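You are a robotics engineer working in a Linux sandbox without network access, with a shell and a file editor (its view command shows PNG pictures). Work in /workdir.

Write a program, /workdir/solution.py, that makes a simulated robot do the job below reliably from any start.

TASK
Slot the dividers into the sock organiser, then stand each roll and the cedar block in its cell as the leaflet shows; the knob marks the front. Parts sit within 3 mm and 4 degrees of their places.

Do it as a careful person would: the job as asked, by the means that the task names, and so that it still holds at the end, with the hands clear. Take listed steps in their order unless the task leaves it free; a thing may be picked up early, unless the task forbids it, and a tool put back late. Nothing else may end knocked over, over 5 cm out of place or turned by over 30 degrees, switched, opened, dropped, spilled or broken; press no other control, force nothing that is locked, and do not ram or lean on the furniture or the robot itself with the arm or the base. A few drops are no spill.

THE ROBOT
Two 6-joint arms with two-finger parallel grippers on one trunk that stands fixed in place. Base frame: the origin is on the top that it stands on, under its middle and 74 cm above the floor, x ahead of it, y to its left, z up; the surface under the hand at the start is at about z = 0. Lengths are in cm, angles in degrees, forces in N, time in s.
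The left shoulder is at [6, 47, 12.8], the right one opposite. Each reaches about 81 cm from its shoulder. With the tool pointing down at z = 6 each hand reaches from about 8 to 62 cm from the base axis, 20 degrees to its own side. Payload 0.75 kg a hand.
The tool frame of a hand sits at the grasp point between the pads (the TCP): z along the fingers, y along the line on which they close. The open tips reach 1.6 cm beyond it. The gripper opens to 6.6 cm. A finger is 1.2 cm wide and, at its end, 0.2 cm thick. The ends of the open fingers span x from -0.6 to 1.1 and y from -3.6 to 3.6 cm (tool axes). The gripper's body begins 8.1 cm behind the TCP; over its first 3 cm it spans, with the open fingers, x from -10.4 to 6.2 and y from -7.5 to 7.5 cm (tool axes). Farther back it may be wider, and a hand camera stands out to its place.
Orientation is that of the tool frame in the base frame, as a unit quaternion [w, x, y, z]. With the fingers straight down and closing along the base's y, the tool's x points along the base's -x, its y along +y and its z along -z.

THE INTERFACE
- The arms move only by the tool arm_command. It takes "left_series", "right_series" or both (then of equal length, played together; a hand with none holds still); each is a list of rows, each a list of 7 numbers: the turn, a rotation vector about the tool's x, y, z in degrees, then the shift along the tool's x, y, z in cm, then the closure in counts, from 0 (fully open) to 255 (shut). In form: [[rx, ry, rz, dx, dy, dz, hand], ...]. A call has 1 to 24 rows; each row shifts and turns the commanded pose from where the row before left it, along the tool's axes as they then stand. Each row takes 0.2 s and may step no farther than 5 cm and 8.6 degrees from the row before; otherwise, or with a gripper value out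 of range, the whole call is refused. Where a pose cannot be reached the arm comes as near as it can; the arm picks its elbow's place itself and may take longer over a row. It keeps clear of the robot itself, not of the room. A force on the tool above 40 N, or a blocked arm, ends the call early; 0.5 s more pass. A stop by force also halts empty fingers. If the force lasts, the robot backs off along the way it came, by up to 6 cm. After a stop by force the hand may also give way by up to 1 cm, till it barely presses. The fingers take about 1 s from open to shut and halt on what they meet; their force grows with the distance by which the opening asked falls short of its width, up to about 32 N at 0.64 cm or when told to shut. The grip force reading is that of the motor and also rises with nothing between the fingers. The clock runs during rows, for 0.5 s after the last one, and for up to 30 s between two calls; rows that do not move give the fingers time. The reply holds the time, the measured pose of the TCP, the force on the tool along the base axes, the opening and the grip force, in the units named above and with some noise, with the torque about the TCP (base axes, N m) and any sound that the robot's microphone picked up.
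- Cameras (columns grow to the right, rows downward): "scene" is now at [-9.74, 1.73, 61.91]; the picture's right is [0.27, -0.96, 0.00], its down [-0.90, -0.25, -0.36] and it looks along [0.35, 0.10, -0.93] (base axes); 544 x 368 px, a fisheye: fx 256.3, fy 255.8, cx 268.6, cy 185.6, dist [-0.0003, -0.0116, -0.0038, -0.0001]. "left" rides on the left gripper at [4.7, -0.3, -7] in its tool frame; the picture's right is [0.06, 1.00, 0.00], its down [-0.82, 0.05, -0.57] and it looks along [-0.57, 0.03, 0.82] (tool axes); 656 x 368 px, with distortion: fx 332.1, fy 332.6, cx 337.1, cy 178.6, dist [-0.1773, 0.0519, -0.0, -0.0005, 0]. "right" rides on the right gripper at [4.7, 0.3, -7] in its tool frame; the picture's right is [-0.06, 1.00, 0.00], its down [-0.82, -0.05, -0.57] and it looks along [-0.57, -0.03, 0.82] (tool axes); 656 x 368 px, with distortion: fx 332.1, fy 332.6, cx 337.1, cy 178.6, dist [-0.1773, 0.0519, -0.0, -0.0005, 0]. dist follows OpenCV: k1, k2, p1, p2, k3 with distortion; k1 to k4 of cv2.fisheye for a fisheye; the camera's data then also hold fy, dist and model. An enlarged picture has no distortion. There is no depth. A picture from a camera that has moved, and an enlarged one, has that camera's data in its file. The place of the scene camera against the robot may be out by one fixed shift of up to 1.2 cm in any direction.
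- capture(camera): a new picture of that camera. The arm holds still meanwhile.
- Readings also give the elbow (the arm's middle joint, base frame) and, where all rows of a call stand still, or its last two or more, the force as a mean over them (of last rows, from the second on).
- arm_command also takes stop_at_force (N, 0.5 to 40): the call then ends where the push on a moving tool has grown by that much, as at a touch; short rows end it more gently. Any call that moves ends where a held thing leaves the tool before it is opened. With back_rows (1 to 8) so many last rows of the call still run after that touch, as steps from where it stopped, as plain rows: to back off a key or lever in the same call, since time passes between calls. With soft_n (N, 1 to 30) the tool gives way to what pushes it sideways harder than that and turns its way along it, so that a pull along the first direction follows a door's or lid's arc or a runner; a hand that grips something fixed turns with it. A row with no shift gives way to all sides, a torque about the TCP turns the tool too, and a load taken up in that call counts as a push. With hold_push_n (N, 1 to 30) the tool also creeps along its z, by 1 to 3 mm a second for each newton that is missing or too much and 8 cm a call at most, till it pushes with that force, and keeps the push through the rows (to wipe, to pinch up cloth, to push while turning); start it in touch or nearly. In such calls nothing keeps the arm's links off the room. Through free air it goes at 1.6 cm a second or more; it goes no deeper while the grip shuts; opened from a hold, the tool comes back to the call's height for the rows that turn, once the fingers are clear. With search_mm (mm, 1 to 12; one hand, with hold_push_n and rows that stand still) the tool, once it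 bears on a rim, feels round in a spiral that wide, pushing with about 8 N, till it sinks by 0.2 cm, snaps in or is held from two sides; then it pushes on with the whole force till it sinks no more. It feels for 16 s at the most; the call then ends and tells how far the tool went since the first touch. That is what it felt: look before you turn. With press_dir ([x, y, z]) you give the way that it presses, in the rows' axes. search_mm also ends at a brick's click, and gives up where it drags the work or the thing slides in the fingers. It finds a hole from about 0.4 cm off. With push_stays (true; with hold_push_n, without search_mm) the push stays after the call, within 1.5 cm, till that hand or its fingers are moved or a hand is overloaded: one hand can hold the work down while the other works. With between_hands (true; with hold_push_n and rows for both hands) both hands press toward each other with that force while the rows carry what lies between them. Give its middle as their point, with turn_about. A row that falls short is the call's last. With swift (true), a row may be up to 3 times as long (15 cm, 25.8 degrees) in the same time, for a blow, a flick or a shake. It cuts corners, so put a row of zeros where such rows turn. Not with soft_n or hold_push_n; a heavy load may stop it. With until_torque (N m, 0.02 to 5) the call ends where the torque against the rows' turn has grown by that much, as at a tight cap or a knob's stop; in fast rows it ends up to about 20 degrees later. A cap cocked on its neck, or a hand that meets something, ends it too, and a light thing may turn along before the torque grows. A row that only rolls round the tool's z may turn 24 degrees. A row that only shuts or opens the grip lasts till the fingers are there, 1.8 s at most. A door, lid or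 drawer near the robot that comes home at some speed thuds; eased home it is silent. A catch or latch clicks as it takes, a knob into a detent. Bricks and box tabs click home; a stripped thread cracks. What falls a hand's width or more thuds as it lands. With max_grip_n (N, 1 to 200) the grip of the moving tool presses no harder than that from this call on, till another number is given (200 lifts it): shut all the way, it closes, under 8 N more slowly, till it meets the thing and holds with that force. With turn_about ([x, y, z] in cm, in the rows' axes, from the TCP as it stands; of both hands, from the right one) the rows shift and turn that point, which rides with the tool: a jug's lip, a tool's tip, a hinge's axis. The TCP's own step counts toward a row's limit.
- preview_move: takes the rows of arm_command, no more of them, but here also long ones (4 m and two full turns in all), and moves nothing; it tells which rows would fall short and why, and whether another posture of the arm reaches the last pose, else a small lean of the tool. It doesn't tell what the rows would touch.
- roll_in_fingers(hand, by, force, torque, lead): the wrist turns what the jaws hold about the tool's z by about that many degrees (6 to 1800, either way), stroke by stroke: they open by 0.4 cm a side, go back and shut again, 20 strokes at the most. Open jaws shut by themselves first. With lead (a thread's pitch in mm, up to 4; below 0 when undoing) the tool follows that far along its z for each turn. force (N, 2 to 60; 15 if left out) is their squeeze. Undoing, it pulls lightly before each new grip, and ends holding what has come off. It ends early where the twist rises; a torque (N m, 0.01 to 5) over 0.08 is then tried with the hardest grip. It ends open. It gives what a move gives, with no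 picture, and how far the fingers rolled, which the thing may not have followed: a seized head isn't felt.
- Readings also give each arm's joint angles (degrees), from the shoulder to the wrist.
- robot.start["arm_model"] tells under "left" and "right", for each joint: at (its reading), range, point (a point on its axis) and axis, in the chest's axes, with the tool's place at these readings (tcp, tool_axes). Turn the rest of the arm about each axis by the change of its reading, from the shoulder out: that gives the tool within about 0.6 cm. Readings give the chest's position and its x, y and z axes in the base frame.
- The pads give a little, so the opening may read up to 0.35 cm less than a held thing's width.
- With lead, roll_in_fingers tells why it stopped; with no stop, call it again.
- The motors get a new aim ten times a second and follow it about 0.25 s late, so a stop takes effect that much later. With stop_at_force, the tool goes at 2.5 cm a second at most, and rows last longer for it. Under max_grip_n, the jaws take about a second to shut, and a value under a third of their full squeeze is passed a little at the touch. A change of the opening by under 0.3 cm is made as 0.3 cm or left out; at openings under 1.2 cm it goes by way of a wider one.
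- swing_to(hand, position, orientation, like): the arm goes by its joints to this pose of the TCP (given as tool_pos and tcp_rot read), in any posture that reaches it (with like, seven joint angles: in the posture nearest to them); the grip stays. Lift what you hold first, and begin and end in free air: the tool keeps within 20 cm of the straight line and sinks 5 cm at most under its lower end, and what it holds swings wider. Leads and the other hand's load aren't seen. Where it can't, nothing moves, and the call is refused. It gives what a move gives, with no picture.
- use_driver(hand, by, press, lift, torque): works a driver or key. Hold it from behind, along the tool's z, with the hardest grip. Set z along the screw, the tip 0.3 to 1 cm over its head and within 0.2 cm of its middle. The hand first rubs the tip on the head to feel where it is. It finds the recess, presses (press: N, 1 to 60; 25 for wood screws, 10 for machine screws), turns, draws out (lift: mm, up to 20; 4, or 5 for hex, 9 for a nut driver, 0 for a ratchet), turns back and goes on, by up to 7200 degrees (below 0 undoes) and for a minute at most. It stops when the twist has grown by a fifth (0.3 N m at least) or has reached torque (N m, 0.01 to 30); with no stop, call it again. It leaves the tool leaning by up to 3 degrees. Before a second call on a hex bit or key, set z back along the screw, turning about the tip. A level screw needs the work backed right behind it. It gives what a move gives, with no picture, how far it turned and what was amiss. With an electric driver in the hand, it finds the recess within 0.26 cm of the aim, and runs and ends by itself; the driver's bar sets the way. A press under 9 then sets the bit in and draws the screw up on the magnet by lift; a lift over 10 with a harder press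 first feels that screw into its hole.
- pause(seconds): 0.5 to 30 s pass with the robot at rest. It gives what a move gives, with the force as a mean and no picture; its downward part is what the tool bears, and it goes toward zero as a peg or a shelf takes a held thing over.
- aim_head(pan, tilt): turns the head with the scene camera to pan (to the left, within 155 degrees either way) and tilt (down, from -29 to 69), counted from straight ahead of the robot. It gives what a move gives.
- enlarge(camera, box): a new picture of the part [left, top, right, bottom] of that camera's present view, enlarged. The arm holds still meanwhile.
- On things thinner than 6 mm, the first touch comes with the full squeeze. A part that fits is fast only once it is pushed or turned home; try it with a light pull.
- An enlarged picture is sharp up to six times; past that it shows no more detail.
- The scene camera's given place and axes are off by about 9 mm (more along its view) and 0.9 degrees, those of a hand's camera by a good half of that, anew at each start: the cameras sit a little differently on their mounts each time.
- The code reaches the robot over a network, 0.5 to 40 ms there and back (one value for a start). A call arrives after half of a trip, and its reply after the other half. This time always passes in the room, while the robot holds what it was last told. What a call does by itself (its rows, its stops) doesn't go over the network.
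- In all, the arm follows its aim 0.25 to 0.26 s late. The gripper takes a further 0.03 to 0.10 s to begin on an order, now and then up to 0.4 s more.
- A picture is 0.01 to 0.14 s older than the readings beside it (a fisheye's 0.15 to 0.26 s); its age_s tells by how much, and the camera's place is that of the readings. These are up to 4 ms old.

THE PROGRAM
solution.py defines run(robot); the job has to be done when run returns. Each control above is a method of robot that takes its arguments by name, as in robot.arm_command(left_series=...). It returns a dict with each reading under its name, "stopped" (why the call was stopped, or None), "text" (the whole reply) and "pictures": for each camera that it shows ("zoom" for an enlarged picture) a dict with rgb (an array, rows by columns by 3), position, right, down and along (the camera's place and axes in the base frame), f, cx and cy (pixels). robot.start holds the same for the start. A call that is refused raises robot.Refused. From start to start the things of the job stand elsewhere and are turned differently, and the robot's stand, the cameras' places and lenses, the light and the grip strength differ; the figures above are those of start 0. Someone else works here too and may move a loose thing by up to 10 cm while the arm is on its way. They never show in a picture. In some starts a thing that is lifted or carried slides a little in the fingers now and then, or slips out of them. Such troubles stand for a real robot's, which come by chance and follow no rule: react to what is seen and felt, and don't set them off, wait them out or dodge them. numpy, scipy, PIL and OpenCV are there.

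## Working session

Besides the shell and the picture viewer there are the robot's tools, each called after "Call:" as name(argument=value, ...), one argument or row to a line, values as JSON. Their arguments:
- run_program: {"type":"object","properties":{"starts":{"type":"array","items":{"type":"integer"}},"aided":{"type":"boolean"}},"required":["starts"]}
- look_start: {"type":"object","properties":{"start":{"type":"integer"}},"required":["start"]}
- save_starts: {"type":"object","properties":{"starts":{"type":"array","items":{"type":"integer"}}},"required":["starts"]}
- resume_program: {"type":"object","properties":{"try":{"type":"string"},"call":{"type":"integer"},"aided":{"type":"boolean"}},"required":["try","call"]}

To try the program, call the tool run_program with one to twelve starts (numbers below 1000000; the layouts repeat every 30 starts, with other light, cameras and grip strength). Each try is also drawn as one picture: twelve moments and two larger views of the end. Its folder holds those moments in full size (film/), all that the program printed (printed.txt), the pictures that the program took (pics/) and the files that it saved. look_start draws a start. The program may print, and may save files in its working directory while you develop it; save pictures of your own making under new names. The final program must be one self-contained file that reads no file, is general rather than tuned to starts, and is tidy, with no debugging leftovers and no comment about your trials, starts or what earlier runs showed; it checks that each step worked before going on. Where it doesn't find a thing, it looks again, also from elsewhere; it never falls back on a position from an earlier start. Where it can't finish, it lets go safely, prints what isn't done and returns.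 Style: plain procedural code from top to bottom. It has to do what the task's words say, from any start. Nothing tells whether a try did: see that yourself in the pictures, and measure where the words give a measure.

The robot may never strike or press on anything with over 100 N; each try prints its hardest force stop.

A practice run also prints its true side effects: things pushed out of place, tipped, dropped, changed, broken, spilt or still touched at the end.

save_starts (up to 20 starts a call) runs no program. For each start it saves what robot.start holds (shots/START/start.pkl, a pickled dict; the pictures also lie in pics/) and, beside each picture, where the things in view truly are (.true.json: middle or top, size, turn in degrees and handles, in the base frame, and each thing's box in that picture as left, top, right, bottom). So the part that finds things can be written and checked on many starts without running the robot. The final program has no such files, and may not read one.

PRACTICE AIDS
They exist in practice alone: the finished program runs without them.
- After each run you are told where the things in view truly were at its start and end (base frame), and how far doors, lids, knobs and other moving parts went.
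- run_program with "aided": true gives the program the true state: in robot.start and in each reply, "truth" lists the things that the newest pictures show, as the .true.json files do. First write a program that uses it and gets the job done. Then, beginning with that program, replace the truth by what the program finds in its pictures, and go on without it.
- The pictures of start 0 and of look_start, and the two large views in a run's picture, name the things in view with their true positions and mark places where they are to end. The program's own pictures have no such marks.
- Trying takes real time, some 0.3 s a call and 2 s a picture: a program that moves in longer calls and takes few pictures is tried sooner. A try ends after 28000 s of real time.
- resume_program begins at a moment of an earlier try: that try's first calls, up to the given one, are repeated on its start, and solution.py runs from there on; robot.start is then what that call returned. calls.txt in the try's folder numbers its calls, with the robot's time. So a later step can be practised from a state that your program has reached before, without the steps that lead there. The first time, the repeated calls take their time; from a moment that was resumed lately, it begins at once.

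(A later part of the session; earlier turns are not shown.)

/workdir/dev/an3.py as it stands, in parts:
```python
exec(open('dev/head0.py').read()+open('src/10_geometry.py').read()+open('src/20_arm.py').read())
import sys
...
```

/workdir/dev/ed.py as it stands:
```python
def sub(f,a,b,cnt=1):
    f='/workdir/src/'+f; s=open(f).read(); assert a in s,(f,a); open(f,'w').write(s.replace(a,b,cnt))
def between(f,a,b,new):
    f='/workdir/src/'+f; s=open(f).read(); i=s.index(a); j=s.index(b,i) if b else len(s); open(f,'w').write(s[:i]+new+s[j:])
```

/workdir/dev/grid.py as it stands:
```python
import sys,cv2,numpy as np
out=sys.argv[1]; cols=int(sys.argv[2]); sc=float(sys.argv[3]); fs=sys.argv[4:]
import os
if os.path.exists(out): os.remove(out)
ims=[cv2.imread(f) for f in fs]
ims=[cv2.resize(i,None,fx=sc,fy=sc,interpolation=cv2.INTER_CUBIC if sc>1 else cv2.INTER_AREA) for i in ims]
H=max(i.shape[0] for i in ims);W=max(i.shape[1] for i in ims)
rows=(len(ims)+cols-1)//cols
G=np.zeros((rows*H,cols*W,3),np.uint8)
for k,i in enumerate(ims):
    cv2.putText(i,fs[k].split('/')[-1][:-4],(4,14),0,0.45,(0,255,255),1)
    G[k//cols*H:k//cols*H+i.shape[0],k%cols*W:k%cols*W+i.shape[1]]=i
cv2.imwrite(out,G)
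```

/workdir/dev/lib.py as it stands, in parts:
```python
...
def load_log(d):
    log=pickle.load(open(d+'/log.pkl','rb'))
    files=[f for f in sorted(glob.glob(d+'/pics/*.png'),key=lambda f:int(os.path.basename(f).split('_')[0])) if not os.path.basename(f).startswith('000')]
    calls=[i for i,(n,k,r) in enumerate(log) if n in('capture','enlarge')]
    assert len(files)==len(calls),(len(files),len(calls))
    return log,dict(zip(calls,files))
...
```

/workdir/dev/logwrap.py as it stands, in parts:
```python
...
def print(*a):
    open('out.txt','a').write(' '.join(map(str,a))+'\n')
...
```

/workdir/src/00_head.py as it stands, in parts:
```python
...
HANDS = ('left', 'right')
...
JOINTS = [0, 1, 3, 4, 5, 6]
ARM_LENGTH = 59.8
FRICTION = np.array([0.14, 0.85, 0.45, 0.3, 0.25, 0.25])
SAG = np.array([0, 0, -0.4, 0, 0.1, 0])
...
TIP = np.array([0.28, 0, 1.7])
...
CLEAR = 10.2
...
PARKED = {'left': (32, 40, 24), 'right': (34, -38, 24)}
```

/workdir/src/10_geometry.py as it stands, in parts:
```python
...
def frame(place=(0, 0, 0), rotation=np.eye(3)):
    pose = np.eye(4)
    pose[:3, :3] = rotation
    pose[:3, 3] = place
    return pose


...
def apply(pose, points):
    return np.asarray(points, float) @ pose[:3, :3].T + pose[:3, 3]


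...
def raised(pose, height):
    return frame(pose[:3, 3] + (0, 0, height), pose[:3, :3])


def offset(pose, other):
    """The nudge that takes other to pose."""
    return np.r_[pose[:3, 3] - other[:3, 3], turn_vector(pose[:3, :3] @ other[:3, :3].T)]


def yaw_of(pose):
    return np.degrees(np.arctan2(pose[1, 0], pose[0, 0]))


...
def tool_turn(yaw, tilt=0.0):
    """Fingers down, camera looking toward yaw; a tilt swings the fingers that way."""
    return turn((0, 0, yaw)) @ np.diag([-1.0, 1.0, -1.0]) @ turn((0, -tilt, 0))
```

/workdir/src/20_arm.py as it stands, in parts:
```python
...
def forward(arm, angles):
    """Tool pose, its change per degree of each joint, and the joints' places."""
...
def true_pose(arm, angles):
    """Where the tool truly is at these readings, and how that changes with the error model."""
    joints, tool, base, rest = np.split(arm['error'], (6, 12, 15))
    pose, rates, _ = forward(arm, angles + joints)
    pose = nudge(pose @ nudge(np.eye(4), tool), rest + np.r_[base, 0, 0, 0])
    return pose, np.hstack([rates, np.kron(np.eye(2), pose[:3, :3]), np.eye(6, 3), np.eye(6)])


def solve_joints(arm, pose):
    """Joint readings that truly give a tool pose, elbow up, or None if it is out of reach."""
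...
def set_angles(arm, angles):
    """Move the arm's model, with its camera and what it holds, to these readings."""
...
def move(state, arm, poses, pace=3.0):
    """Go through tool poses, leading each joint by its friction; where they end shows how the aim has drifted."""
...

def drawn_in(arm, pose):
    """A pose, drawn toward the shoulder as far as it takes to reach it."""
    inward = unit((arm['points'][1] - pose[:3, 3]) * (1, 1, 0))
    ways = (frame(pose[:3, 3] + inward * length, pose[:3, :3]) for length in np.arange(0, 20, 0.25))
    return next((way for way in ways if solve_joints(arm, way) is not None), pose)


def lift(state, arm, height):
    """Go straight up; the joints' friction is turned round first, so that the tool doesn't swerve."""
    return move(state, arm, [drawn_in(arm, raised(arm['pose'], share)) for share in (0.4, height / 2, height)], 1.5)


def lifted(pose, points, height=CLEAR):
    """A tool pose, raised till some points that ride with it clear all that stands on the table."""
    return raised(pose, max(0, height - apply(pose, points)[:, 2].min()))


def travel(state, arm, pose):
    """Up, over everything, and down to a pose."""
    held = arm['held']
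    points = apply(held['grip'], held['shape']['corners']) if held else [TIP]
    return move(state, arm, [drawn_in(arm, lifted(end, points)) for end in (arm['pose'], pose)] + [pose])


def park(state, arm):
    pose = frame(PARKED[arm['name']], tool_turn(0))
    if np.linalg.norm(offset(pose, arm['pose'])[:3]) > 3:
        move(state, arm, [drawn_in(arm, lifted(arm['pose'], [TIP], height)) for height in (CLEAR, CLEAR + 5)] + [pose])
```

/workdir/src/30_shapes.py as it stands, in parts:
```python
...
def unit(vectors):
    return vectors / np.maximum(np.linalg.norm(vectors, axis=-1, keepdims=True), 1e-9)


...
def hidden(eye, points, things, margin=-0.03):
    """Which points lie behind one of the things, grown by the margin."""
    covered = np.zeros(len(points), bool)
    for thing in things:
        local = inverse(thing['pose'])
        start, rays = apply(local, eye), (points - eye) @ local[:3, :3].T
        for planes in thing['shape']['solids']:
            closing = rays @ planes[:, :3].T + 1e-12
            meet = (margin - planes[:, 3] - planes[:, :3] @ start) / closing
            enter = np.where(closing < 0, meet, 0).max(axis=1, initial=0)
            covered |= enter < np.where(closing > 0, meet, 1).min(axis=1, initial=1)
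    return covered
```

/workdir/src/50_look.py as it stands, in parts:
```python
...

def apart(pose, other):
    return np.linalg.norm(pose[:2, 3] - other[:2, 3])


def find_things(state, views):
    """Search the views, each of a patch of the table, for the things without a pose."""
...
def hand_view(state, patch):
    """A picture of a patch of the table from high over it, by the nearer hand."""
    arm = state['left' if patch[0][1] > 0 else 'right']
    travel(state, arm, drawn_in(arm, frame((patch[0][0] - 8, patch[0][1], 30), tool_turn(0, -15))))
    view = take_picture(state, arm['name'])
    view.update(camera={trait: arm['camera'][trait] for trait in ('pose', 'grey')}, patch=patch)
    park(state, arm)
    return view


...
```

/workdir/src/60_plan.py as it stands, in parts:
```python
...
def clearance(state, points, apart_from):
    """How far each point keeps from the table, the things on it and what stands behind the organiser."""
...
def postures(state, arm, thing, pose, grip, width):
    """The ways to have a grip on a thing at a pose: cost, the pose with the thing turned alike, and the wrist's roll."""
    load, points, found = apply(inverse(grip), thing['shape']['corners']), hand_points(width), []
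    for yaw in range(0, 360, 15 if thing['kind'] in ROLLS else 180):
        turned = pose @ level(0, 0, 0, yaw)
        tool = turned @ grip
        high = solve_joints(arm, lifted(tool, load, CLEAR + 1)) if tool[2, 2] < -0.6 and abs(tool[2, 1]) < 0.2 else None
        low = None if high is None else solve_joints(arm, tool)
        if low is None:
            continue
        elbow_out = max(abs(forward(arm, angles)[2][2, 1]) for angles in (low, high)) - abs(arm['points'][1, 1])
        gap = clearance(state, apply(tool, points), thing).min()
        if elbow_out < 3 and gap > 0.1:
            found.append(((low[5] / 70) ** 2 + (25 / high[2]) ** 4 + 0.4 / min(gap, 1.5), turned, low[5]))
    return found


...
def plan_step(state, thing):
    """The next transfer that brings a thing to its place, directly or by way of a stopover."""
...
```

```bash
cd /workdir && cat dev/hooks.py dev/logwrap.py dev/lib.py dev/sum2.py dev/ed.py; ls runs | tail -12
```

```text
_fit=fit; _n=[0]; DBG={'save':True}
def overlay(view,things,scenery,scale=1.0):
    im=cv2.resize(np.ascontiguousarray(view['rgb'][:,:,::-1]),None,fx=scale,fy=scale,interpolation=cv2.INTER_CUBIC)
    for k,t in enumerate(things):
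        r=visible_edges(view,t,scenery)
        for a in project(view,view['camera']['pose'],r[:,0]):
            cv2.circle(im,tuple((((a+.5)*scale-.5)*8).astype(int).tolist()),5,[(0,0,255),(0,255,0),(255,255,0),(255,0,255),(0,255,255)][k%5],-1,cv2.LINE_AA,3)
    return im
def now(): return len(DBG['state']['robot'].log)
def fit(views,things,scenery,free,guesses=120):
    old=[b['pose'].copy() for b,_ in free]
    c=_fit(views,things,scenery,free,guesses); _n[0]+=1
    if len(views)<3:
        print(f'  fit@{now()}',' '.join(f"{t.get('kind',t.get('name'))[:3]}:{t['seen']}/{t['support']:.2f}" for t in things),'|',' '.join(f"{b.get('name',b.get('kind','cam'))[:3]}{offset(b['pose'],o)}" for (b,_),o in list(zip(free,old))[:3]))
        for i,v in enumerate(views): cv2.imwrite(f'fit{now():04d}_{i}.jpg',overlay(v,things,scenery),[1,88])
    return c
def truth_of(state,thing):
    """truth of thing relative to the organiser, from the newest reply"""
    if 'pose' not in thing: return 'no pose'
    mine=inverse(state['organiser']['pose'])@thing['pose']; s=f"{thing['kind']} est {mine[:3,3]} lean {lean_of(mine):.1f}"
    T=next((r['truth'] for _,_,r in state['robot'].log[::-1] if r.get('truth')),None)
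    if T is None: return s
    o=next(t for _,_,r in state['robot'].log[::-1] for t in r.get('truth',[]) if t['name']=='sock organiser')
    O=level(*o['centre'][:2],0,o['yaw']+90)@level(1.2,0,0)
    t=min(T,key=lambda t:np.linalg.norm(apply(inverse(O),t['centre'])-mine[:3,3])+(t['name']=='sock organiser')*9)
    return s+f" err {mine[:3,3]-apply(inverse(O),t['centre'])} tilt {t['tilt']}"
def wrap(name,after=None,before=None):
    f=globals()[name]
    def g(*a,**k):
        b=before(*a) if before else None
        r=f(*a,**k)
        if after: after(r,b,*a)
        return r
    globals()[name]=g
def _snap(state,arm,thing,spread):
    pickle.dump(({k:v for k,v in state.items() if k!='robot'},arm,thing,spread),open(f'look{now():04d}.pkl','wb'))
    return thing['grip'] if thing.get('carrier') is arm else None
wrap('take_readings',None,lambda state,r:DBG.update(state=state))
wrap('look',lambda r,b,state,arm,thing,sp:print('look' if r else 'LOOKFAIL',now(),truth_of(state,thing),f"sup {thing['support']:.2f}",'' if b is None else f"slid {offset(thing['grip'],b)[[0,2,4]]}"),_snap)
wrap('plan_step',lambda r,b,state,thing:print('=====',now(),thing['kind'],describe(r) if r else None))
wrap('transfer',lambda r,b,state,thing:print('RESULT',now(),r,thing.get('placed'),truth_of(state,thing)))
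wrap('lower',lambda r,b,state,arm,pose,*a:print('  lowered',now(),offset(arm['pose'],pose),arm['force']))
wrap('rate',lambda r,b,state,views,thing:print('  rate',truth_of(state,thing),round(float(r),2)))
wrap('survey',lambda r,b,state:print('SURVEY',now(),r,'lost',[t['kind'] for t in state['things'] if 'pose' not in t]))
for _name in ('straighten','put_back','hand_view'): wrap(_name,None,lambda *a,_name=_name:print(_name.upper(),now()))


import pickle, time
np.set_printoptions(precision=2,suppress=True,linewidth=200)
class Log:
    def __init__(s,robot): s.robot=robot; s.log=[('start',{},robot.start)]; s.start=robot.start; s.Refused=robot.Refused
    def __getattr__(s,n):
        def f(**k):
            r=getattr(s.robot,n)(**k); s.log.append((n,k,{**r,'pictures':{c:{a:b for a,b in p.items() if a!='rgb'} for c,p in r.get('pictures',{}).items()}}))
            if r.get('stopped'): print('STOP',len(s.log)-1,r['stopped'])
            if 'sound' in r.get('text','') or 'thud' in r.get('text',''): print('SOUND',len(s.log)-1,[l for l in r['text'].split('\n') if 'sound' in l or 'thud' in l])
            return r
        return f
    def save(s): pickle.dump(s.log,open('log.pkl','wb'))
_p=print
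def print(*a):
    open('out.txt','a').write(' '.join(map(str,a))+'\n')
_run=run
def run(robot):
    robot=Log(robot); t0=time.process_time(); t1=time.time()
    try: _run(robot)
    finally: robot.save(); print('cpu',round(time.process_time()-t0),'wall',round(time.time()-t1))
def describe(p):
    g=p['grip']; return f"{p['arm']['name'][0]} c{p['cost']:.1f} al{apply(g,TIP)[0]:.1f} ti{np.degrees(np.arctan2(g[0,2],-g[2,2])):.0f} yaw{yaw_of(p['start']):.0f}>{yaw_of(p['goal']):.0f} {p['start'][:2,3].round()}>{p['goal'][:2,3].round()}"
import glob,pickle,time,sys,os
for _f in sorted(glob.glob('/workdir/src/*.py')): exec(compile(open(_f).read(),_f,'exec'))
np.set_printoptions(precision=2,suppress=True,linewidth=220)
def overlay(view,things,scenery,scale=1.5,crop=None):
    im=cv2.resize(np.ascontiguousarray(view['rgb'][:,:,::-1]),None,fx=scale,fy=scale,interpolation=cv2.INTER_CUBIC)
    for k,t in enumerate(things):
        r=visible_edges(view,t,scenery)
        for a in project(view,view['camera']['pose'],r[:,0]):
            cv2.circle(im,tuple((((a+.5)*scale-.5)*8).astype(int).tolist()),8,[(0,0,255),(0,255,0),(255,255,0),(255,0,255),(0,255,255)][k%5],-1,cv2.LINE_AA,3)
    return im
def montage(ims,cols,out='/workdir/view/a.png'):
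    H=max(i.shape[0] for i in ims);W=max(i.shape[1] for i in ims); rows=(len(ims)+cols-1)//cols
    G=np.zeros((rows*H,cols*W,3),np.uint8)
    for k,i in enumerate(ims): G[k//cols*H:k//cols*H+i.shape[0],k%cols*W:k%cols*W+i.shape[1]]=i
    cv2.imwrite(out,G)
def read_pose(r,h):
    w,x,y,z=r[h+'_tcp_rot']; return frame(r[h+'_tool_pos'],Rotation.from_quat([x,y,z,w]).as_matrix())
if os.path.exists('/workdir/view/a.png'): os.remove('/workdir/view/a.png')
def load_log(d):
    log=pickle.load(open(d+'/log.pkl','rb'))
    files=[f for f in sorted(glob.glob(d+'/pics/*.png'),key=lambda f:int(os.path.basename(f).split('_')[0])) if not os.path.basename(f).startswith('000')]
    calls=[i for i,(n,k,r) in enumerate(log) if n in('capture','enlarge')]
    assert len(files)==len(calls),(len(files),len(calls))
    return log,dict(zip(calls,files))
def load_view(log,files,i):
    v=dict(list(log[i][2]['pictures'].values())[0]); v['rgb']=cv2.imread(files[i])[:,:,::-1].copy(); return v
class Fake:
    def __init__(s,d,at=0):
        s.all,s.files=load_log(d); s.start=s.all[0][2]; s.at=at; s.log=s.all[:1]
    def __getattr__(s,n):
        def f(**k):
            s.at+=1
            while s.all[s.at][0]!=n: s.at+=1
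            r=dict(s.all[s.at][2]); s.log=s.all[:s.at+1]
            if s.at in s.files: r['pictures']={list(r['pictures'])[0]:load_view(s.all,s.files,s.at)}
            return r
        return f
def fresh(robot):
    organiser = {'kind': 'organiser', 'shape': organiser_shape()}
    dividers = [{'kind': 'long', 'shape': divider_shape(27.8, SHORT_SLOTS, 1), 'place': place} for place in slots_of('long')]
    dividers += [{'kind': 'short', 'shape': divider_shape(19.8, LONG_SLOTS, -1), 'place': place} for place in slots_of('short')]
    rolls = [{'kind': kind, 'shape': roll_shape(kind)} for kind in CONTENTS]
    return {'robot': robot, 'eye': {'correction': np.eye(4)}, 'organiser': organiser, 'things': [organiser, *dividers, *rolls],
             **{hand: make_arm(robot.start, hand) for hand in HANDS}}
def load_look(d,i,log,files):
    st,arm,thing,spread=pickle.load(open(f'{d}/look{i:04d}.pkl','rb'))
    class R:
        start=log[0][2]
        def capture(s,camera): return {'pictures':{camera:load_view(log,files,i)}}
        def enlarge(s,camera,box): return {'pictures':{'zoom':load_view(log,files,i+1)}}
    st['robot']=R(); return st,arm,thing,spread
def true_err(log,i,st,thing):
    mine=inverse(st['organiser']['pose'])@thing['pose']
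    T=log[i+1][2]['truth']+log[i][2]['truth']
    o=next(t for _,_,r in log[:i+2][::-1] for t in r.get('truth',[]) if t['name']=='sock organiser')
    O=level(*o['centre'][:2],0,o['yaw']+90)@level(1.2,0,0)
    t=min(T,key=lambda t:np.linalg.norm(apply(inverse(O),t['centre'])-mine[:3,3])+(t['name']=='sock organiser')*9)
    return mine[:3,3]-apply(inverse(O),t['centre']),t['tilt'],o['yaw']
exec(open('dev/lib.py').read())
import re
def finals(log):
    seen={}
    T=next(r['truth'] for n,k,r in log[::-1] if n=='enlarge' and r.get('truth') and any(t['name']=='sock organiser' for t in r['truth']) and len(r['truth'])>13)
    o=[t for t in T if t['name']=='sock organiser'][0]; O=level(*o['centre'][:2],0,o['yaw']+90)@level(1.2,0,0)
    longs=[apply(inverse(O),t['centre']) for t in T if t['name']=='short divider']
    out=[]
    for t in T:
        if 'roll' in t['name'] or 'cedar' in t['name']:
            p=apply(inverse(O),t['centre']); out.append(min(np.hypot(p[0]-x,p[1]-y) for x in(-20/3,0,20/3) for y in(-10.5,-3.5,3.5,10.5)))
    return np.sort(out)[::-1]
for d in sorted(glob.glob('runs/'+sys.argv[1]+'_start*')):
    L=open(d+'/out.txt').read().split('\n')
    try: f=finals(pickle.load(open(d+'/log.pkl','rb')))[:4]
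    except StopIteration: f=''
    print('##',d[5:],[l[:60] for l in L if l.startswith(('Done','Not','cpu'))][:3],f,'transfers',sum(l.startswith('=====') for l in L))
    last=None; shown=0
    def show(s):
        global shown; shown+=1
        if shown<=int(sys.argv[2] if len(sys.argv)>2 else 8): print('  ',s[:150])
    for l in L:
        if l.startswith('====='): last=l
        if l.startswith(('STOP','SOUND','LOOKFAIL','STRAIGHT','HAND_V')): show(l[:110])
        if l.startswith('RESULT'):
            n=int(l.split()[1])-int(last.split()[1]); kind=last.split()[2]
            if ' None ' not in l[:20] or n>(85 if kind in('long','short') else 45) or 'False' in l and abs(float(re.findall(r'est \[ *([-\d\.]+)',l)[0]))<12 and kind in ROLLS: show(' '.join(last.split()[1:4]+last.split()[5:7])+f' -> {n} '+l.split(None,2)[2][:110])
        if l.startswith('SURVEY') and "[]" not in l: show(l)
def sub(f,a,b,cnt=1):
    f='/workdir/src/'+f; s=open(f).read(); assert a in s,(f,a); open(f,'w').write(s.replace(a,b,cnt))
def between(f,a,b,new):
    f='/workdir/src/'+f; s=open(f).read(); i=s.index(a); j=s.index(b,i) if b else len(s); open(f,'w').write(s[:i]+new+s[j:])
020_start5
020_start6
020_start7
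020_start8
021_start10
021_start12
021_start13
021_start14
021_start15
021_start16
021_start4
021_start9
```

```bash
cd /workdir && grep -n -v "rate\|lowered" runs/021_start15/out.txt | awk -F: '$1>0' | sed -n '1,400p' | grep -n -A14 -B12 "LOOKFAIL" | cut -c1-190 | head -60; ls runs/021_start15 | head -5; ls runs/021_start15 | grep -i "fit016\|fit015"
```

```text
31-115:look 108 short est [-10.83  32.97   2.9 ] lean 0.0 err [ 0.07 -0.03  0.  ] tilt 0 sup 0.82 
32-117:  fit@121 sho:57/0.62 org:149/0.54 lon:79/0.72 lon:69/0.78 | lef[-0.03  0.02 -0.05 -0.02 -0.14  0.04] rig[ 0.  0. -0. -0. -0. -0.] sho[-0.04  0.02 -0.34 -0.04  1.02  0.  ]
33-118:look 121 short est [0.47 0.01 9.51] lean 1.7 err [ 0.17 -0.09  0.61] tilt 1 sup 0.62 slid [0.01 0.29 1.16]
34-120:  fit@135 sho:58/0.69 org:105/0.45 lon:38/0.82 lon:119/0.81 | lef[-0.    0.   -0.03 -0.1  -0.02 -0.03] rig[ 0.  0. -0.  0. -0. -0.] sho[-0.    0.   -0.07 -0.18  0.33 -0.01]
35-121:look 135 short est [0.04 0.07 7.24] lean 0.2 err [ 0.14 -0.03  0.64] tilt 0 sup 0.69 slid [0.   0.04 0.35]
36-123:  fit@144 sho:59/0.73 org:69/0.28 lon:18/0.57 lon:110/0.80 | lef[ 0.03 -0.03 -0.01  0.02  0.04 -0.01] rig[-0.  0.  0. -0.  0. -0.] sho[ 0.02 -0.04 -0.05  0.05  0.54 -0.09]
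37-124:look 144 short est [ 0.11 -0.13  4.63] lean 0.4 err [ 0.21 -0.13  0.53] tilt 1 sup 0.73 slid [0.01 0.04 0.5 ]
38-126:  fit@151 sho:57/0.88 org:90/0.37 lon:38/0.54 lon:181/0.80 | lef[ 0.01  0.01 -0.05 -0.01  0.13 -0.  ] rig[-0.  0. -0. -0.  0.  0.] sho[-0.   -0.09  0.06  0.03 -0.02  0.04]
39-127:look 151 short est [ 0.01 -0.13  3.34] lean 0.0 err [ 0.11 -0.23  0.04] tilt 0 sup 0.88 
40-128:RESULT 151 None False short est [ 0.01 -0.13  3.34] lean 0.0 err [ 0.11 -0.23  0.04] tilt 0
41-129:===== 151 short r c5.2 al-6.0 ti5 yaw1>1 [36.  3.]>[36. -4.]
42-130:  fit@158 sho:0/0.00 org:414/0.78 lon:21/0.67 lon:135/0.50 | rig[-0.  0.  0. -0.  0. -0.] sho[ 0. -0. -0. -0. -0. -0.] org[ 0.04 -0.1   0.    0.    0.   -0.03]
43:131:LOOKFAIL 158 short est [ 0.01 -0.13  3.34] lean 0.0 err [ 0.11 -0.23  0.04] tilt 0 sup 0.00 
44-132:RESULT 158 it was not where it had been None no pose
45-133:  fit@162 org:672/0.78 | org[ 0.06 -0.1   0.    0.    0.   -0.01]
46-154:SURVEY 166 True lost ['short']
47-155:HAND_VIEW 166
48-156:HAND_VIEW 169
49-157:HAND_VIEW 174
50-165:  fit@179 org:672/0.79 | org[ 0. -0.  0.  0.  0.  0.]
51-186:SURVEY 183 True lost ['short']
52-187:HAND_VIEW 183
53-188:HAND_VIEW 186
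54-189:HAND_VIEW 191
55-197:  fit@196 org:672/0.79 | org[ 0. -0.  0.  0.  0. -0.]
56-218:SURVEY 200 True lost ['short']
57-219:HAND_VIEW 200
calls.txt
film
film.png
fit0007_0.jpg
fit0017_0.jpg
fit0151_0.jpg
fit0151_1.jpg
fit0158_0.jpg
fit0158_1.jpg
fit0162_0.jpg
```

```bash
cd /workdir && python3 dev/grid.py view/a.png 2 1 runs/021_start15/fit0158_0.jpg runs/021_start15/fit0158_1.jpg runs/021_start15/fit0162_0.jpg runs/021_start15/fit0151_1.jpg; sed -n 133,154p runs/021_start15/out.txt | cut -c1-150
```

```text
  fit@162 org:672/0.78 | org[ 0.06 -0.1   0.    0.    0.   -0.01]
  rate long est [3.27 0.1  3.23] lean 0.1 err [-0.03 -0.   -0.07] tilt 0 0.74
  rate long est [-3.4   0.08  3.26] lean 0.1 err [ 0.   -0.02 -0.04] tilt 0 0.74
  rate short est [-6.82 32.95  2.9 ] lean 0.0 err [-0.02 -0.05  0.  ] tilt 0 0.7
  rate short est [-2.84 32.94  2.9 ] lean 0.0 err [-0.04 -0.06  0.  ] tilt 0 0.66
  rate white est [ -2.17 -39.12   4.  ] lean 0.0 err [0.03 0.08 0.  ] tilt 0 0.91
  rate white est [  6.01 -22.72   4.  ] lean 0.0 err [0.01 0.08 0.  ] tilt 0 0.77
  rate black est [  5.88 -39.04   4.  ] lean 0.0 err [-0.12  0.16  0.  ] tilt 0 0.96
  rate black est [-10.48 -30.89   4.  ] lean 0.0 err [-0.08  0.11  0.  ] tilt 0 0.9
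  rate yellow est [-10.39 -39.11   4.  ] lean 0.0 err [0.01 0.09 0.  ] tilt 0 1.09
  rate green est [  5.91 -30.9    4.  ] lean 0.0 err [-0.09  0.1   0.  ] tilt 0 1.01
  rate cedar est [ -2.2  -30.92   3.9 ] lean 0.0 err [-0.    0.08  0.  ] tilt 0 1.17
  rate purple est [-10.4  -22.79   4.2 ] lean 0.0 err [-0.    0.01  0.  ] tilt 0 0.68
  rate red est [ -2.23 -22.74   4.2 ] lean 0.0 err [-0.03  0.06  0.  ] tilt 0 1.1
  rate short est [-4.34 33.25  2.9 ] lean 0.0 err [-1.54  0.25  0.  ] tilt 0 0.21
  rate short est [-4.43 30.92  2.9 ] lean 0.0 err [-1.63 -2.08  0.  ] tilt 0 0.13
  rate short est [-5.02 29.33  2.9 ] lean 0.0 err [ 1.78 -3.67  0.  ] tilt 0 0.12
  rate short est [-3.22 35.21  2.9 ] lean 0.0 err [-0.42  2.21  0.  ] tilt 0 0.13
  rate short est [-5.78 27.68  2.9 ] lean 0.0 err [ 1.02 -5.32  0.  ] tilt 0 0.1
  rate short est [2.9  3.08 3.28] lean 0.0 err [-0.4   2.98 -0.02] tilt 0 0.11
  rate short est [0.55 4.56 3.28] lean 0.0 err [ 0.65  4.46 -0.02] tilt 0 0.08
SURVEY 166 True lost ['short']
```

View /workdir/view/a.png

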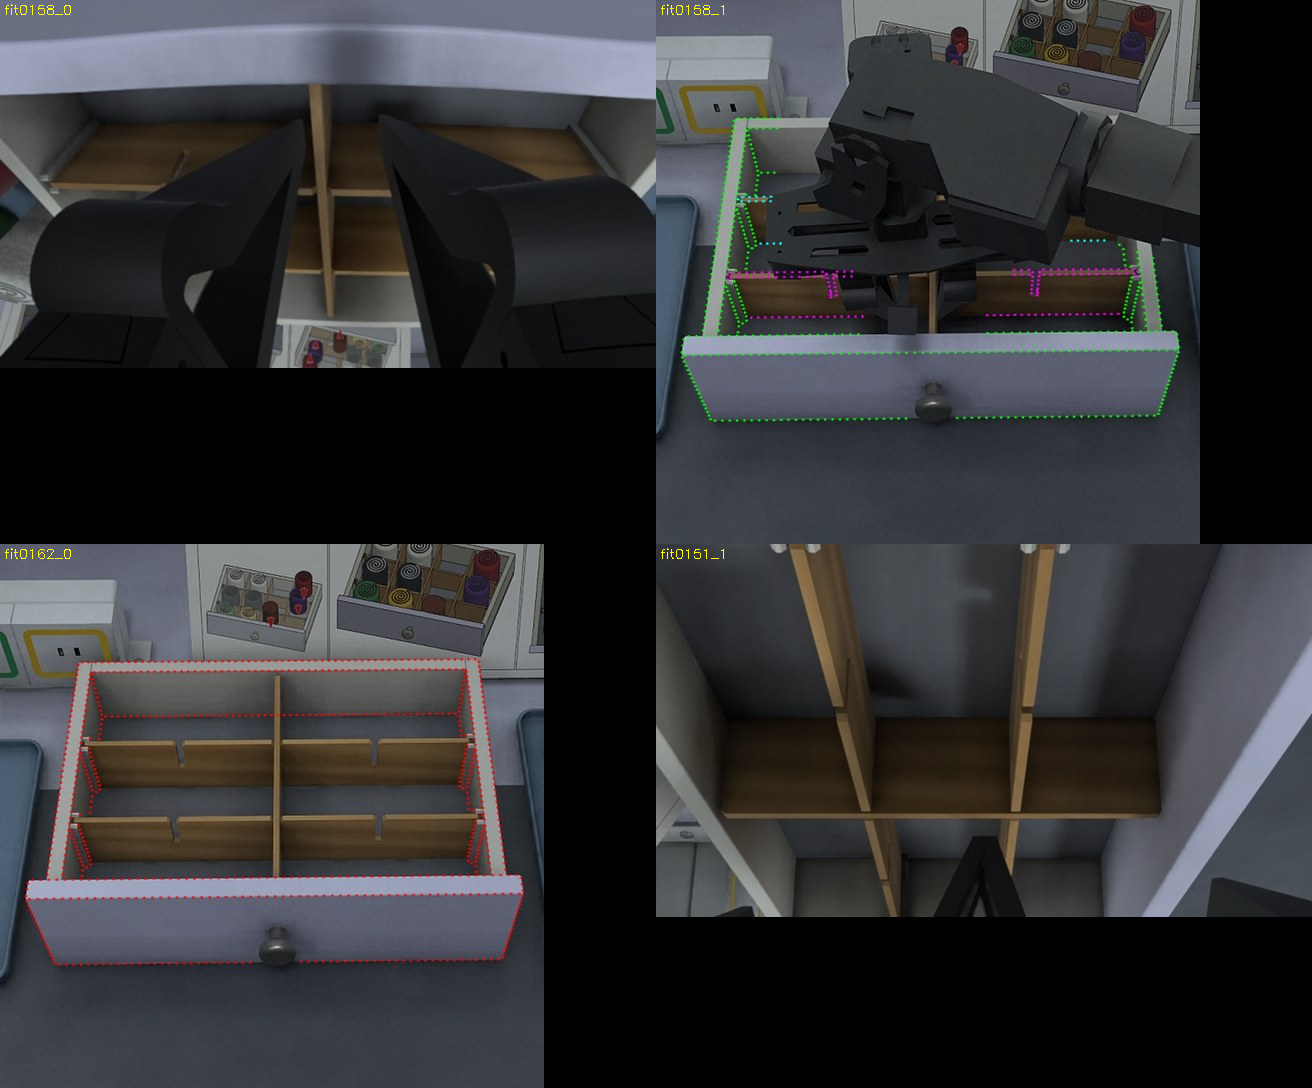

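```bash
cd /workdir && cat > dev/t6.py <<'E'
exec(open('dev/lib.py').read())
for d in sorted(glob.glob('runs/021_start*')):
    f=sorted(glob.glob(d+'/look*.pkl'))[0]
    st=pickle.load(open(f,'rb'))[0]
    print(d[5:],[(h,st[h]['mount'][:3,3],round(float((st[h]['shape']['solids'][1]@np.r_[st[h]['mount'][:3,3],1]).max()),2)) for h in HANDS])
E
python3 dev/t6.py; python3 dev/sum2.py 021 14 | sed -n '/start16/,/start4/p'
```

```text
021_start10 [('left', array([ 4.14, -0.27, -6.7 ]), 1.65), ('right', array([ 4.89, -0.11, -7.32]), 0.71)]
021_start12 [('left', array([ 4.43, -0.29, -6.41]), 1.72), ('right', array([ 4.91,  0.94, -6.32]), 1.51)]
021_start13 [('left', array([ 4.74,  0.13, -7.25]), 0.86), ('right', array([ 4.71,  0.28, -6.99]), 1.08)]
021_start14 [('left', array([ 5.25, -0.05, -6.25]), 1.37), ('right', array([ 5.08,  0.24, -7.08]), 0.8)]
021_start15 [('left', array([ 4.38,  0.01, -7.35]), 0.98), ('right', array([ 5.13,  0.21, -7.84]), 0.15)]
021_start16 [('left', array([ 4.97,  0.17, -8.1 ]), 0.03), ('right', array([ 4.46,  0.34, -6.22]), 1.86)]
021_start4 [('left', array([ 4.16, -0.39, -5.96]), 2.24), ('right', array([ 5.55,  0.2 , -6.84]), 0.72)]
021_start9 [('left', array([ 4.8 ,  0.3 , -6.83]), 1.16), ('right', array([ 3.75,  0.17, -6.26]), 2.24)]
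## 021_start16 ['Done: all dividers and rolls are in their places.', 'cpu 108 wall 750'] [0.32 0.28 0.22 0.2 ] transfers 31
   153 short l al0.0 ti-10 -> 138 None True short est [-0.05 -0.03  3.19] lean 0.1 err [-0.05 -0.13 -0.11] tilt 0
   341 white r al0.0 ti30 -> 33 None False white est [6.49 3.29 4.36] lean 0.1 err [-0.21 -0.21 -0.04] tilt 0
   LOOKFAIL 380 white est [6.49 3.29 4.36] lean 0.1 err [-0.21 -0.21 -0.04] tilt 0 sup 0.12 
   374 white l al0.0 ti10 -> 6 it was not where it had been None no pose
   LOOKFAIL 391 white est [6.68 3.52 4.38] lean 0.0 err [-0.02  0.02 -0.02] tilt 0 sup 0.09 
   387 white l al0.0 ti10 -> 4 it was not where it had been None no pose
   LOOKFAIL 403 white est [8.27 3.78 4.38] lean 0.0 err [ 1.57  0.28 -0.02] tilt 0 sup 0.13 
   398 white l al0.0 ti10 -> 5 it was not where it had been None no pose
   SURVEY 411 True lost ['white']
   HAND_VIEW 411
   HAND_VIEW 414
   HAND_VIEW 419
   LOOKFAIL 481 white est [ 6.67 10.5   4.38] lean 0.0 err [ 0.27 -0.6  -0.02] tilt 0 sup 0.07 
   452 white l al0.0 ti0 -> 29 it was not where it had been put False white est [ 6.67 10.5   4.38] lean 0.0 err [ 0.27 -0.6  -0.02] tilt 0
## 021_start4 ['Done: all dividers and rolls are in their places.', 'cpu 65 wall 495'] [0.22 0.14 0.11 0.11] transfers 19
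```

```bash
cd /workdir && python3 - <<'E'
exec(open('dev/ed.py').read())
sub('30_shapes.py',"covered |= enter < np.where(closing > 0, meet, 1).min(axis=1, initial=1)","covered |= (0 < enter) & (enter < np.where(closing > 0, meet, 1).min(axis=1, initial=1))")
E
grep -n -B14 -A12 "^STOP" runs/021_start10/out.txt | grep -v "fit@" | cut -c1-170; python3 - <<'E'
import pickle
log=pickle.load(open('/workdir/runs/021_start10/log.pkl','rb'))
for i in range(478,486):
    n,k,r=log[i]
    print(i,n,len(k.get('right_series',[])),r.get('time_s'),r.get('right_tool_pos'),r.get('right_joint angles'),r.get('right_elbow'),r.get('right_ft_force'),r.get('stopped'))
print(log[482][2]['text'][:600])
E
```

```text
240-  lowered 450 [-0.02  0.11 -0.25  0.03  0.29  0.37] [ 2.1 -3.7  4.5]
242-look 455 black est [-0.04  3.34 11.38] lean 0.4 err [ 0.06 -0.26 -0.12] tilt 0 sup 0.48 slid [-0.04  0.05 -0.33]
243-  lowered 461 [ 0.06  0.03 -0.12  0.02  0.26  0.15] [ 1.6 -2.   4.2]
245-look 463 black est [0.02 3.52 5.5 ] lean 0.2 err [ 0.02 -0.18 -0.1 ] tilt 1 sup 0.50 slid [ 0.04 -0.03 -0.01]
246-  lowered 466 [ 0.02  0.07  0.03 -0.32 -0.16  0.15] [ 2.  -1.8  4.1]
248-look 470 black est [-0.08  3.61  4.34] lean 0.1 err [ 0.02 -0.19 -0.06] tilt 0 sup 0.54 
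249-RESULT 470 None True black est [-0.08  3.61  4.34] lean 0.1 err [ 0.02 -0.19 -0.06] tilt 0
250-===== 470 yellow r c6.5 al0.0 ti20 yaw75>135 [ 22. -38.]>[26.  5.]
252-look 476 yellow est [-10.38 -39.36   4.  ] lean 0.0 err [ 0.02 -0.16  0.  ] tilt 0 sup 0.80 
253-  lowered 480 [-0.05  0.07 -0.05  0.07 -0.2  -0.1 ] [ 0.6 -0.9  6.5]
254:STOP 482 stopped in row 9 (right hand): the arm was blocked; the commanded pose is now the measured one
255-PUT_BACK 483
256-  lowered 492 [ 0.02 -0.06  0.02  0.06  0.21 -0.08] [-3.4 -3.2  8.6]
257-RESULT 494 it did not get over its place False yellow est [-10.38 -39.36   4.  ] lean 0.0 err [ 0.02 -0.16  0.  ] tilt 0
259-  rate long est [ 3.3  -0.09  3.22] lean 0.1 err [ 0.   -0.19 -0.08] tilt 0 0.64
260-  rate long est [-3.38 -0.07  3.27] lean 0.1 err [ 0.02 -0.17 -0.03] tilt 0 0.68
261-  rate short est [-0.16 -6.86  3.12] lean 0.0 err [-0.16  0.04 -0.18] tilt 1 0.67
262-  rate short est [-0.13  0.15  3.15] lean 0.2 err [-0.13  0.05 -0.15] tilt 1 0.79
263-  rate short est [-0.15  7.16  3.15] lean 0.2 err [-0.15  0.06 -0.15] tilt 0 0.67
264-  rate white est [6.62 3.73 4.37] lean 0.1 err [ 0.02  0.03 -0.03] tilt 0 0.67
265-  rate white est [ 6.63 10.41  4.4 ] lean 0.1 err [-0.07  0.01  0.  ] tilt 0 0.76
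266-  rate black est [-0.06 10.57  4.37] lean 0.1 err [-0.06 -0.13 -0.03] tilt 0 0.54
--
355-  lowered 640 [ 0.07  0.1  -0.1  -0.11 -0.03 -0.16] [0.8 1.9 5. ]
357-look 645 purple est [  0.05 -10.47  11.53] lean 0.4 err [ 0.05 -0.07  0.03] tilt 0 sup 0.70 slid [ 0.04 -0.02 -0.33]
358-  lowered 651 [ 0.06 -0.1  -0.02  0.07  0.13  0.04] [2.  2.9 4.1]
360-look 653 purple est [  0.08 -10.59   5.77] lean 0.2 err [-0.02 -0.09 -0.03] tilt 0 sup 0.62 slid [-0.   -0.01 -0.11]
361-  lowered 656 [ 0.06 -0.04 -0.09  0.03 -0.14  0.02] [-1.2 -3.3  4. ]
363-look 660 purple est [  0.1  -10.57   4.57] lean 0.1 err [ 0.   -0.07 -0.03] tilt 0 sup 0.63 
364-RESULT 660 None True purple est [  0.1  -10.57   4.57] lean 0.1 err [ 0.   -0.07 -0.03] tilt 0
365-===== 660 red r c1.7 al0.0 ti5 yaw30>-0 [ 31. -21.]>[40. -9.]
367-look 664 red est [ -2.22 -22.85   4.2 ] lean 0.0 err [-0.02 -0.05  0.  ] tilt 0 sup 0.82 
368-  lowered 669 [-0.1  -0.06  0.02 -0.03  0.18 -0.1 ] [0.4 2.3 4.9]
369:STOP 670 stopped in row 7 (right hand): the held thing left the tool; the commanded pose is now the measured one
370-PUT_BACK 671
371-RESULT 673 it slipped out of the fingers None no pose
373-  rate long est [ 3.31 -0.09  3.22] lean 0.1 err [ 0.01 -0.19 -0.08] tilt 0 0.61
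374-  rate long est [-3.37 -0.07  3.27] lean 0.1 err [ 0.03 -0.17 -0.03] tilt 0 0.6
375-  rate short est [-0.15 -6.87  3.12] lean 0.0 err [-0.15  0.03 -0.18] tilt 1 0.67
376-  rate short est [-0.13  0.15  3.15] lean 0.2 err [-0.13  0.05 -0.15] tilt 1 0.79
377-  rate short est [-0.14  7.15  3.15] lean 0.2 err [-0.14  0.05 -0.15] tilt 0 0.67
378-  rate white est [6.63 3.73 4.37] lean 0.1 err [ 0.03  0.03 -0.03] tilt 0 0.68
379-  rate white est [ 6.64 10.4   4.4 ] lean 0.1 err [-0.06  0.    0.  ] tilt 0 0.75
380-  rate black est [-0.05 10.54  4.37] lean 0.1 err [-0.05 -0.16 -0.03] tilt 0 0.55
381-  rate black est [-0.23  3.82  4.34] lean 0.1 err [-0.13  0.02 -0.06] tilt 0 0.7
478 arm_command 2 586.8 [22.26, -37.4, 8.38] [11.0, -33.8, 0.0, 151.6, 22.6, 55.4, -75.7] [-5.49, -49.21, 41.0] [1.7, -0.5, 5.6] None
479 arm_command 2 587.7 [22.22, -37.3, 7.52] [11.1, -33.0, 0.0, 153.0, 23.7, 52.9, -77.1] [-5.09, -49.21, 41.19] [0.6, -0.9, 6.5] None
480 arm_command 1 589.4 [22.21, -37.27, 7.44] [11.3, -32.7, 0.0, 153.0, 23.6, 52.7, -76.7] [-5.02, -49.2, 41.32] [3.4, -1.6, 4.9] None
481 arm_command 6 591.1 [22.22, -37.35, 11.69] [10.6, -38.6, 0.0, 147.4, 21.6, 62.6, -72.8] [-7.8, -49.6, 40.0] [-0.8, -0.5, -7.2] None
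482 arm_command 24 593.4 [23.41, -33.66, 17.5] [21.5, -36.2, 0.0, 134.9, 18.9, 69.3, -61.6] [-5.98, -51.7, 40.51] [6.1, 4.7, 2.5] stopped in row 9 (right hand): the arm was blocked; the commanded pose is now the measured one
483 arm_command 10 596.0 [22.15, -37.18, 10.27] [11.3, -35.9, 0.0, 148.7, 21.9, 60.3, -73.4] [-6.48, -49.51, 40.61] [0.7, -0.6, 5.0] None
484 arm_command 2 596.9 [22.28, -37.17, 9.89] [11.2, -35.5, 0.0, 149.4, 22.2, 58.9, -74.0] [-6.39, -49.39, 40.69] [3.2, -1.7, 4.2] None
485 arm_command 2 597.8 [22.3, -37.23, 9.62] [11.2, -35.3, 0.0, 149.8, 22.2, 58.2, -74.3] [-6.21, -49.4, 40.7] [1.1, -0.4, 4.5] None
time_s: 593.4
left_tool_pos: [31.15, 40.69, 24.04]
left_tcp_rot: [0.014, 0.006, 0.999, -0.031]
left_ft_force: [2.1, -0.6, 1.8]
left_moment: [0.14, 0.22, 0.01]
left_gripper_width: 5.83
left_gripper_force: 0.0
left_joint angles: [11.7, -20.4, 0.0, 108.5, 3.2, 89.7, 10.9]
left_elbow: [1.19, 48.0, 43.0]
right_tool_pos: [23.41, -33.66, 17.5]
right_tcp_rot: [0.152, -0.619, 0.762, 0.114]
right_ft_force: [6.1, 4.7, 2.5]
right_moment: [0.0, -0.29, -0.11]
right_gripper_width: 4.92
right_gripper_force: 22.8
right_joint angles: [21.5, -36.2, 0.0, 134.9, 18.9, 69.3, -61.6]
right_elbow: [-5.98, -51.7, 40.51
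```

```bash
cd /workdir && ls runs/021_start10/film; sed -n 478,486p runs/021_start10/calls.txt | cut -c1-200; grep -l "blocked" runs/*/calls.txt runs/*/out.txt 2>/dev/null; python3 - <<'E'
import pickle,glob,numpy as np
for d in sorted(glob.glob('/workdir/runs/0[012]*')):
    try: log=pickle.load(open(d+'/log.pkl','rb'))
    except Exception as e: continue
    for i,(n,k,r) in enumerate(log):
        if r.get('stopped') and 'left the tool' not in r['stopped']:
            h='right' if 'right' in r['stopped'] else 'left'
            print(d[14:],i,r['stopped'][:70],r[h+'_tool_pos'],r[h+'_elbow'],r[h+'_ft_force'])
E
```

```text
00_0s.png
01_47s.png
02_83s.png
03_121s.png
04_171s.png
05_239s.png
06_366s.png
07_506s.png
08_624s.png
09_730s.png
10_819s.png
11_893s.png
478 586.8 s arm_command
479 587.7 s arm_command
480 589.4 s arm_command
481 591.1 s arm_command
482 593.4 s arm_command
483 596.0 s arm_command
484 596.9 s arm_command
485 597.8 s arm_command
486 598.8 s arm_command
runs/021_start10/out.txt
008_start3 158 stopped in row 13 (right hand): the arm was blocked (upper arm on some [24.77, -34.67, 23.32] [-0.7, -51.77, 42.29] [-4.1, -5.0, -2.9]
017_start2 817 stopped in row 3 (right hand): the force on the tool passed its limit  [45.03, -4.52, 17.64] [21.61, -30.89, 33.7] [-6.6, -7.9, -3.7]
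017_start2 828 stopped in row 3 (right hand): the force on the tool passed its limit  [45.16, -4.74, 16.05] [21.1, -31.32, 34.3] [-6.9, -7.7, -2.0]
017_start2 867 stopped in row 3 (right hand): the force on the tool passed its limit  [45.19, -4.07, 15.26] [19.79, -31.5, 35.28] [-5.4, -5.5, 1.0]
017_start2 902 stopped in row 3 (right hand): the force on the tool passed its limit  [44.4, -3.42, 14.69] [21.62, -30.09, 33.0] [-5.8, -6.0, -1.3]
017_start2 991 stopped in row 3 (right hand): the force on the tool passed its limit  [37.93, -3.54, 10.15] [18.99, -29.59, 34.28] [-1.3, -3.3, 3.1]
017_start3 341 stopped in row 3 (left hand): the force on the tool passed its limit a [38.91, 7.82, 10.93] [19.48, 30.6, 34.8] [-2.0, 1.6, 2.3]
017_start3 378 stopped in row 3 (left hand): the force on the tool passed its limit a [38.44, 7.62, 10.82] [19.3, 30.59, 34.99] [-1.2, 0.5, 5.4]
017_start3 405 stopped in row 3 (left hand): the force on the tool passed its limit a [38.47, 7.57, 10.79] [19.41, 30.61, 34.9] [-2.2, 2.9, 3.2]
017_start3 430 stopped in row 3 (left hand): the force on the tool passed its limit a [38.55, 7.52, 10.79] [19.71, 30.51, 34.7] [-0.2, 0.6, 4.3]
017_start3 461 stopped in row 2 (left hand): the force on the tool passed its limit a [38.46, 7.35, 10.78] [19.6, 30.41, 34.6] [-0.1, 0.4, 5.2]
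017_start3 484 stopped in row 3 (left hand): the force on the tool passed its limit a [38.46, 7.18, 10.73] [19.79, 30.19, 34.3] [-0.6, 0.2, 4.7]
017_start3 514 stopped in row 2 (left hand): the force on the tool passed its limit a [38.48, 7.05, 10.77] [19.7, 30.21, 34.42] [-3.8, 6.2, 0.7]
021_start10 482 stopped in row 9 (right hand): the arm was blocked; the commanded pose [23.41, -33.66, 17.5] [-5.98, -51.7, 40.51] [6.1, 4.7, 2.5]
```

View /workdir/runs/021_start10/film.png

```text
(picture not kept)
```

```bash
cd /workdir && python3 - <<'E'
exec(open('dev/ed.py').read())
between('20_arm.py','def drawn_in','def lift(','''def can_hold(arm, angles):
    """Whether there is such a posture, and its elbow stays clear of a wall beside the robot."""
    return angles is not None and abs(forward(arm, angles)[2][2, 1]) - abs(arm['points'][1, 1]) < ELBOW_ROOM


def in_reach(arm, pose):
    """A pose, shifted toward the shoulder or away from it as far as it takes for the arm to hold it."""
    inward = unit((arm['points'][1] - pose[:3, 3]) * (1, 1, 0))
    ways = (frame(pose[:3, 3] + inward * length, pose[:3, :3]) for length in sorted(np.arange(-20, 20, 0.25), key=abs))
    return next((way for way in ways if can_hold(arm, solve_joints(arm, way))), pose)


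def way_between(arm, begin, end):
    """Poses from one to another, along the straight line where the arm can hold them."""
    first, last = solve_joints(arm, begin), solve_joints(arm, end)
    if first is None or last is None:
        return [begin, end]
    shares = np.linspace(0, 1, 2 + int(apart(begin, end) / 5))
    return [in_reach(arm, frame(begin[:3, 3] + share * (end - begin)[:3, 3],
                                true_pose(arm, first + share * (last - first))[0][:3, :3])) for share in shares]


''')
between('20_arm.py','def travel',None,'''def travel(state, arm, pose):
    """Up, over everything, and down to a pose."""
    held = arm['held']
    points = apply(held['grip'], held['shape']['corners']) if held else [TIP]
    return move(state, arm, way_between(arm, *(in_reach(arm, lifted(end, points)) for end in (arm['pose'], pose))) + [pose])


def park(state, arm):
    pose = frame(PARKED[arm['name']], tool_turn(0))
    if np.linalg.norm(offset(pose, arm['pose'])[:3]) > 3:
        low, high = (in_reach(arm, lifted(arm['pose'], [TIP], height)) for height in (CLEAR, CLEAR + 5))
        move(state, arm, [low] + way_between(arm, high, pose))


''')
import glob,re
for f in glob.glob('src/*.py'):
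    s=open(f).read(); open(f,'w').write(s.replace('drawn_in','in_reach'))
sub('00_head.py',"ARM_LENGTH = 59.8\n","ARM_LENGTH, ELBOW_ROOM = 59.8, 3.0\n")
sub('50_look.py','''def apart(pose, other):
    return np.linalg.norm(pose[:2, 3] - other[:2, 3])


''','')
sub('10_geometry.py','def yaw_of','''def apart(pose, other):
    return np.linalg.norm(pose[:2, 3] - other[:2, 3])


def yaw_of''')
sub('60_plan.py','''        low = None if high is None else solve_joints(arm, tool)
        if low is None:
            continue
        elbow_out = max(abs(forward(arm, angles)[2][2, 1]) for angles in (low, high)) - abs(arm['points'][1, 1])
        gap = clearance(state, apply(tool, points), thing).min()
        if elbow_out < 3 and gap > 0.1:
''','''        low = solve_joints(arm, tool) if can_hold(arm, high) else None
        gap = clearance(state, apply(tool, points), thing).min() if can_hold(arm, low) else 0
        if gap > 0.1:
''')
E
cat > dev/t7.py <<'E'
exec(open('dev/lib.py').read())
d='runs/021_start10'
log,files=load_log(d)
st=pickle.load(open(d+'/look0474.pkl','rb'))[0]
arm=st['right']; thing=[t for t in st['things'] if t['kind']=='yellow'][0]
class R:
    def arm_command(s,**k): raise 1
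def drive(state,arm,aims,pace=3.0):
    last=forward(arm,arm['aim'])[0]; out=[]; n=0
    for aim in aims:
        b,e=last[:3,3],forward(arm,aim)[0][:3,3]
        for s in np.linspace(0,1,6):
            P=frame(b+s*(e-b),forward(arm,arm['aim']+s*(aim-arm['aim']))[0][:3,:3])
            a=solve_joints({**arm,'error':0*arm['error']},P); out.append(forward(arm,a)[2][2,1])
        n+=int(max(np.linalg.norm(e-b) / pace, np.linalg.norm(aim - arm['aim']) / min(5, 2.5 * pace))) + 1
        last=P; arm['aim']=aim
    print(n,np.min(out).round(1),[forward(arm,a)[0][:3,3].round().tolist() for a in aims]); set_angles(arm,aims[-1])
t0=time.time()
p=plan_step(st,thing); print(p['cost'],time.time()-t0)
set_angles(arm,solve_joints(arm,raised(p['start']@p['grip'],4))); arm['aim']=arm['angles']
t0=time.time();travel(st,arm,raised(p['goal']@p['grip'],7)); print(time.time()-t0)
travel(st,arm,raised(p['start']@p['grip'],4))
park(st,arm)
travel(st,arm,raised(p['goal']@p['grip'],7))
park(st,arm)
E
python3 dev/t7.py
```

```text
6.517863057688732 1.5168185234069824
38 -50.6 [[23.0, -37.0, 13.0], [26.0, -30.0, 12.0], [25.0, -26.0, 13.0], [24.0, -23.0, 13.0], [24.0, -18.0, 13.0], [24.0, -13.0, 14.0], [25.0, -9.0, 14.0], [25.0, -4.0, 14.0], [26.0, 1.0, 15.0], [26.0, 6.0, 15.0], [26.0, 5.0, 15.0], [26.0, 5.0, 15.0]]
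0.18661141395568848
39 -50.7 [[26.0, 5.0, 16.0], [26.0, 1.0, 16.0], [25.0, -4.0, 15.0], [25.0, -9.0, 15.0], [24.0, -14.0, 14.0], [24.0, -18.0, 14.0], [24.0, -23.0, 13.0], [24.0, -26.0, 13.0], [26.0, -30.0, 13.0], [22.0, -37.0, 12.0], [22.0, -37.0, 11.0], [22.0, -37.0, 11.0]]
26 -49.9 [[23.0, -37.0, 13.0], [22.0, -37.0, 18.0], [26.0, -37.0, 19.0], [30.0, -37.0, 22.0], [34.0, -37.0, 24.0], [34.0, -37.0, 24.0]]
35 -47.1 [[34.0, -37.0, 24.0], [33.0, -32.0, 23.0], [33.0, -27.0, 22.0], [32.0, -23.0, 21.0], [31.0, -18.0, 20.0], [30.0, -13.0, 19.0], [29.0, -8.0, 18.0], [28.0, -4.0, 17.0], [27.0, 1.0, 16.0], [26.0, 6.0, 15.0], [26.0, 5.0, 15.0], [26.0, 5.0, 15.0]]
37 -47.3 [[26.0, 5.0, 16.0], [26.0, 6.0, 17.0], [27.0, 1.0, 19.0], [28.0, -4.0, 19.0], [29.0, -9.0, 20.0], [30.0, -14.0, 21.0], [30.0, -19.0, 21.0], [31.0, -23.0, 22.0], [32.0, -28.0, 23.0], [33.0, -33.0, 24.0], [34.0, -38.0, 25.0], [34.0, -38.0, 25.0]]
```

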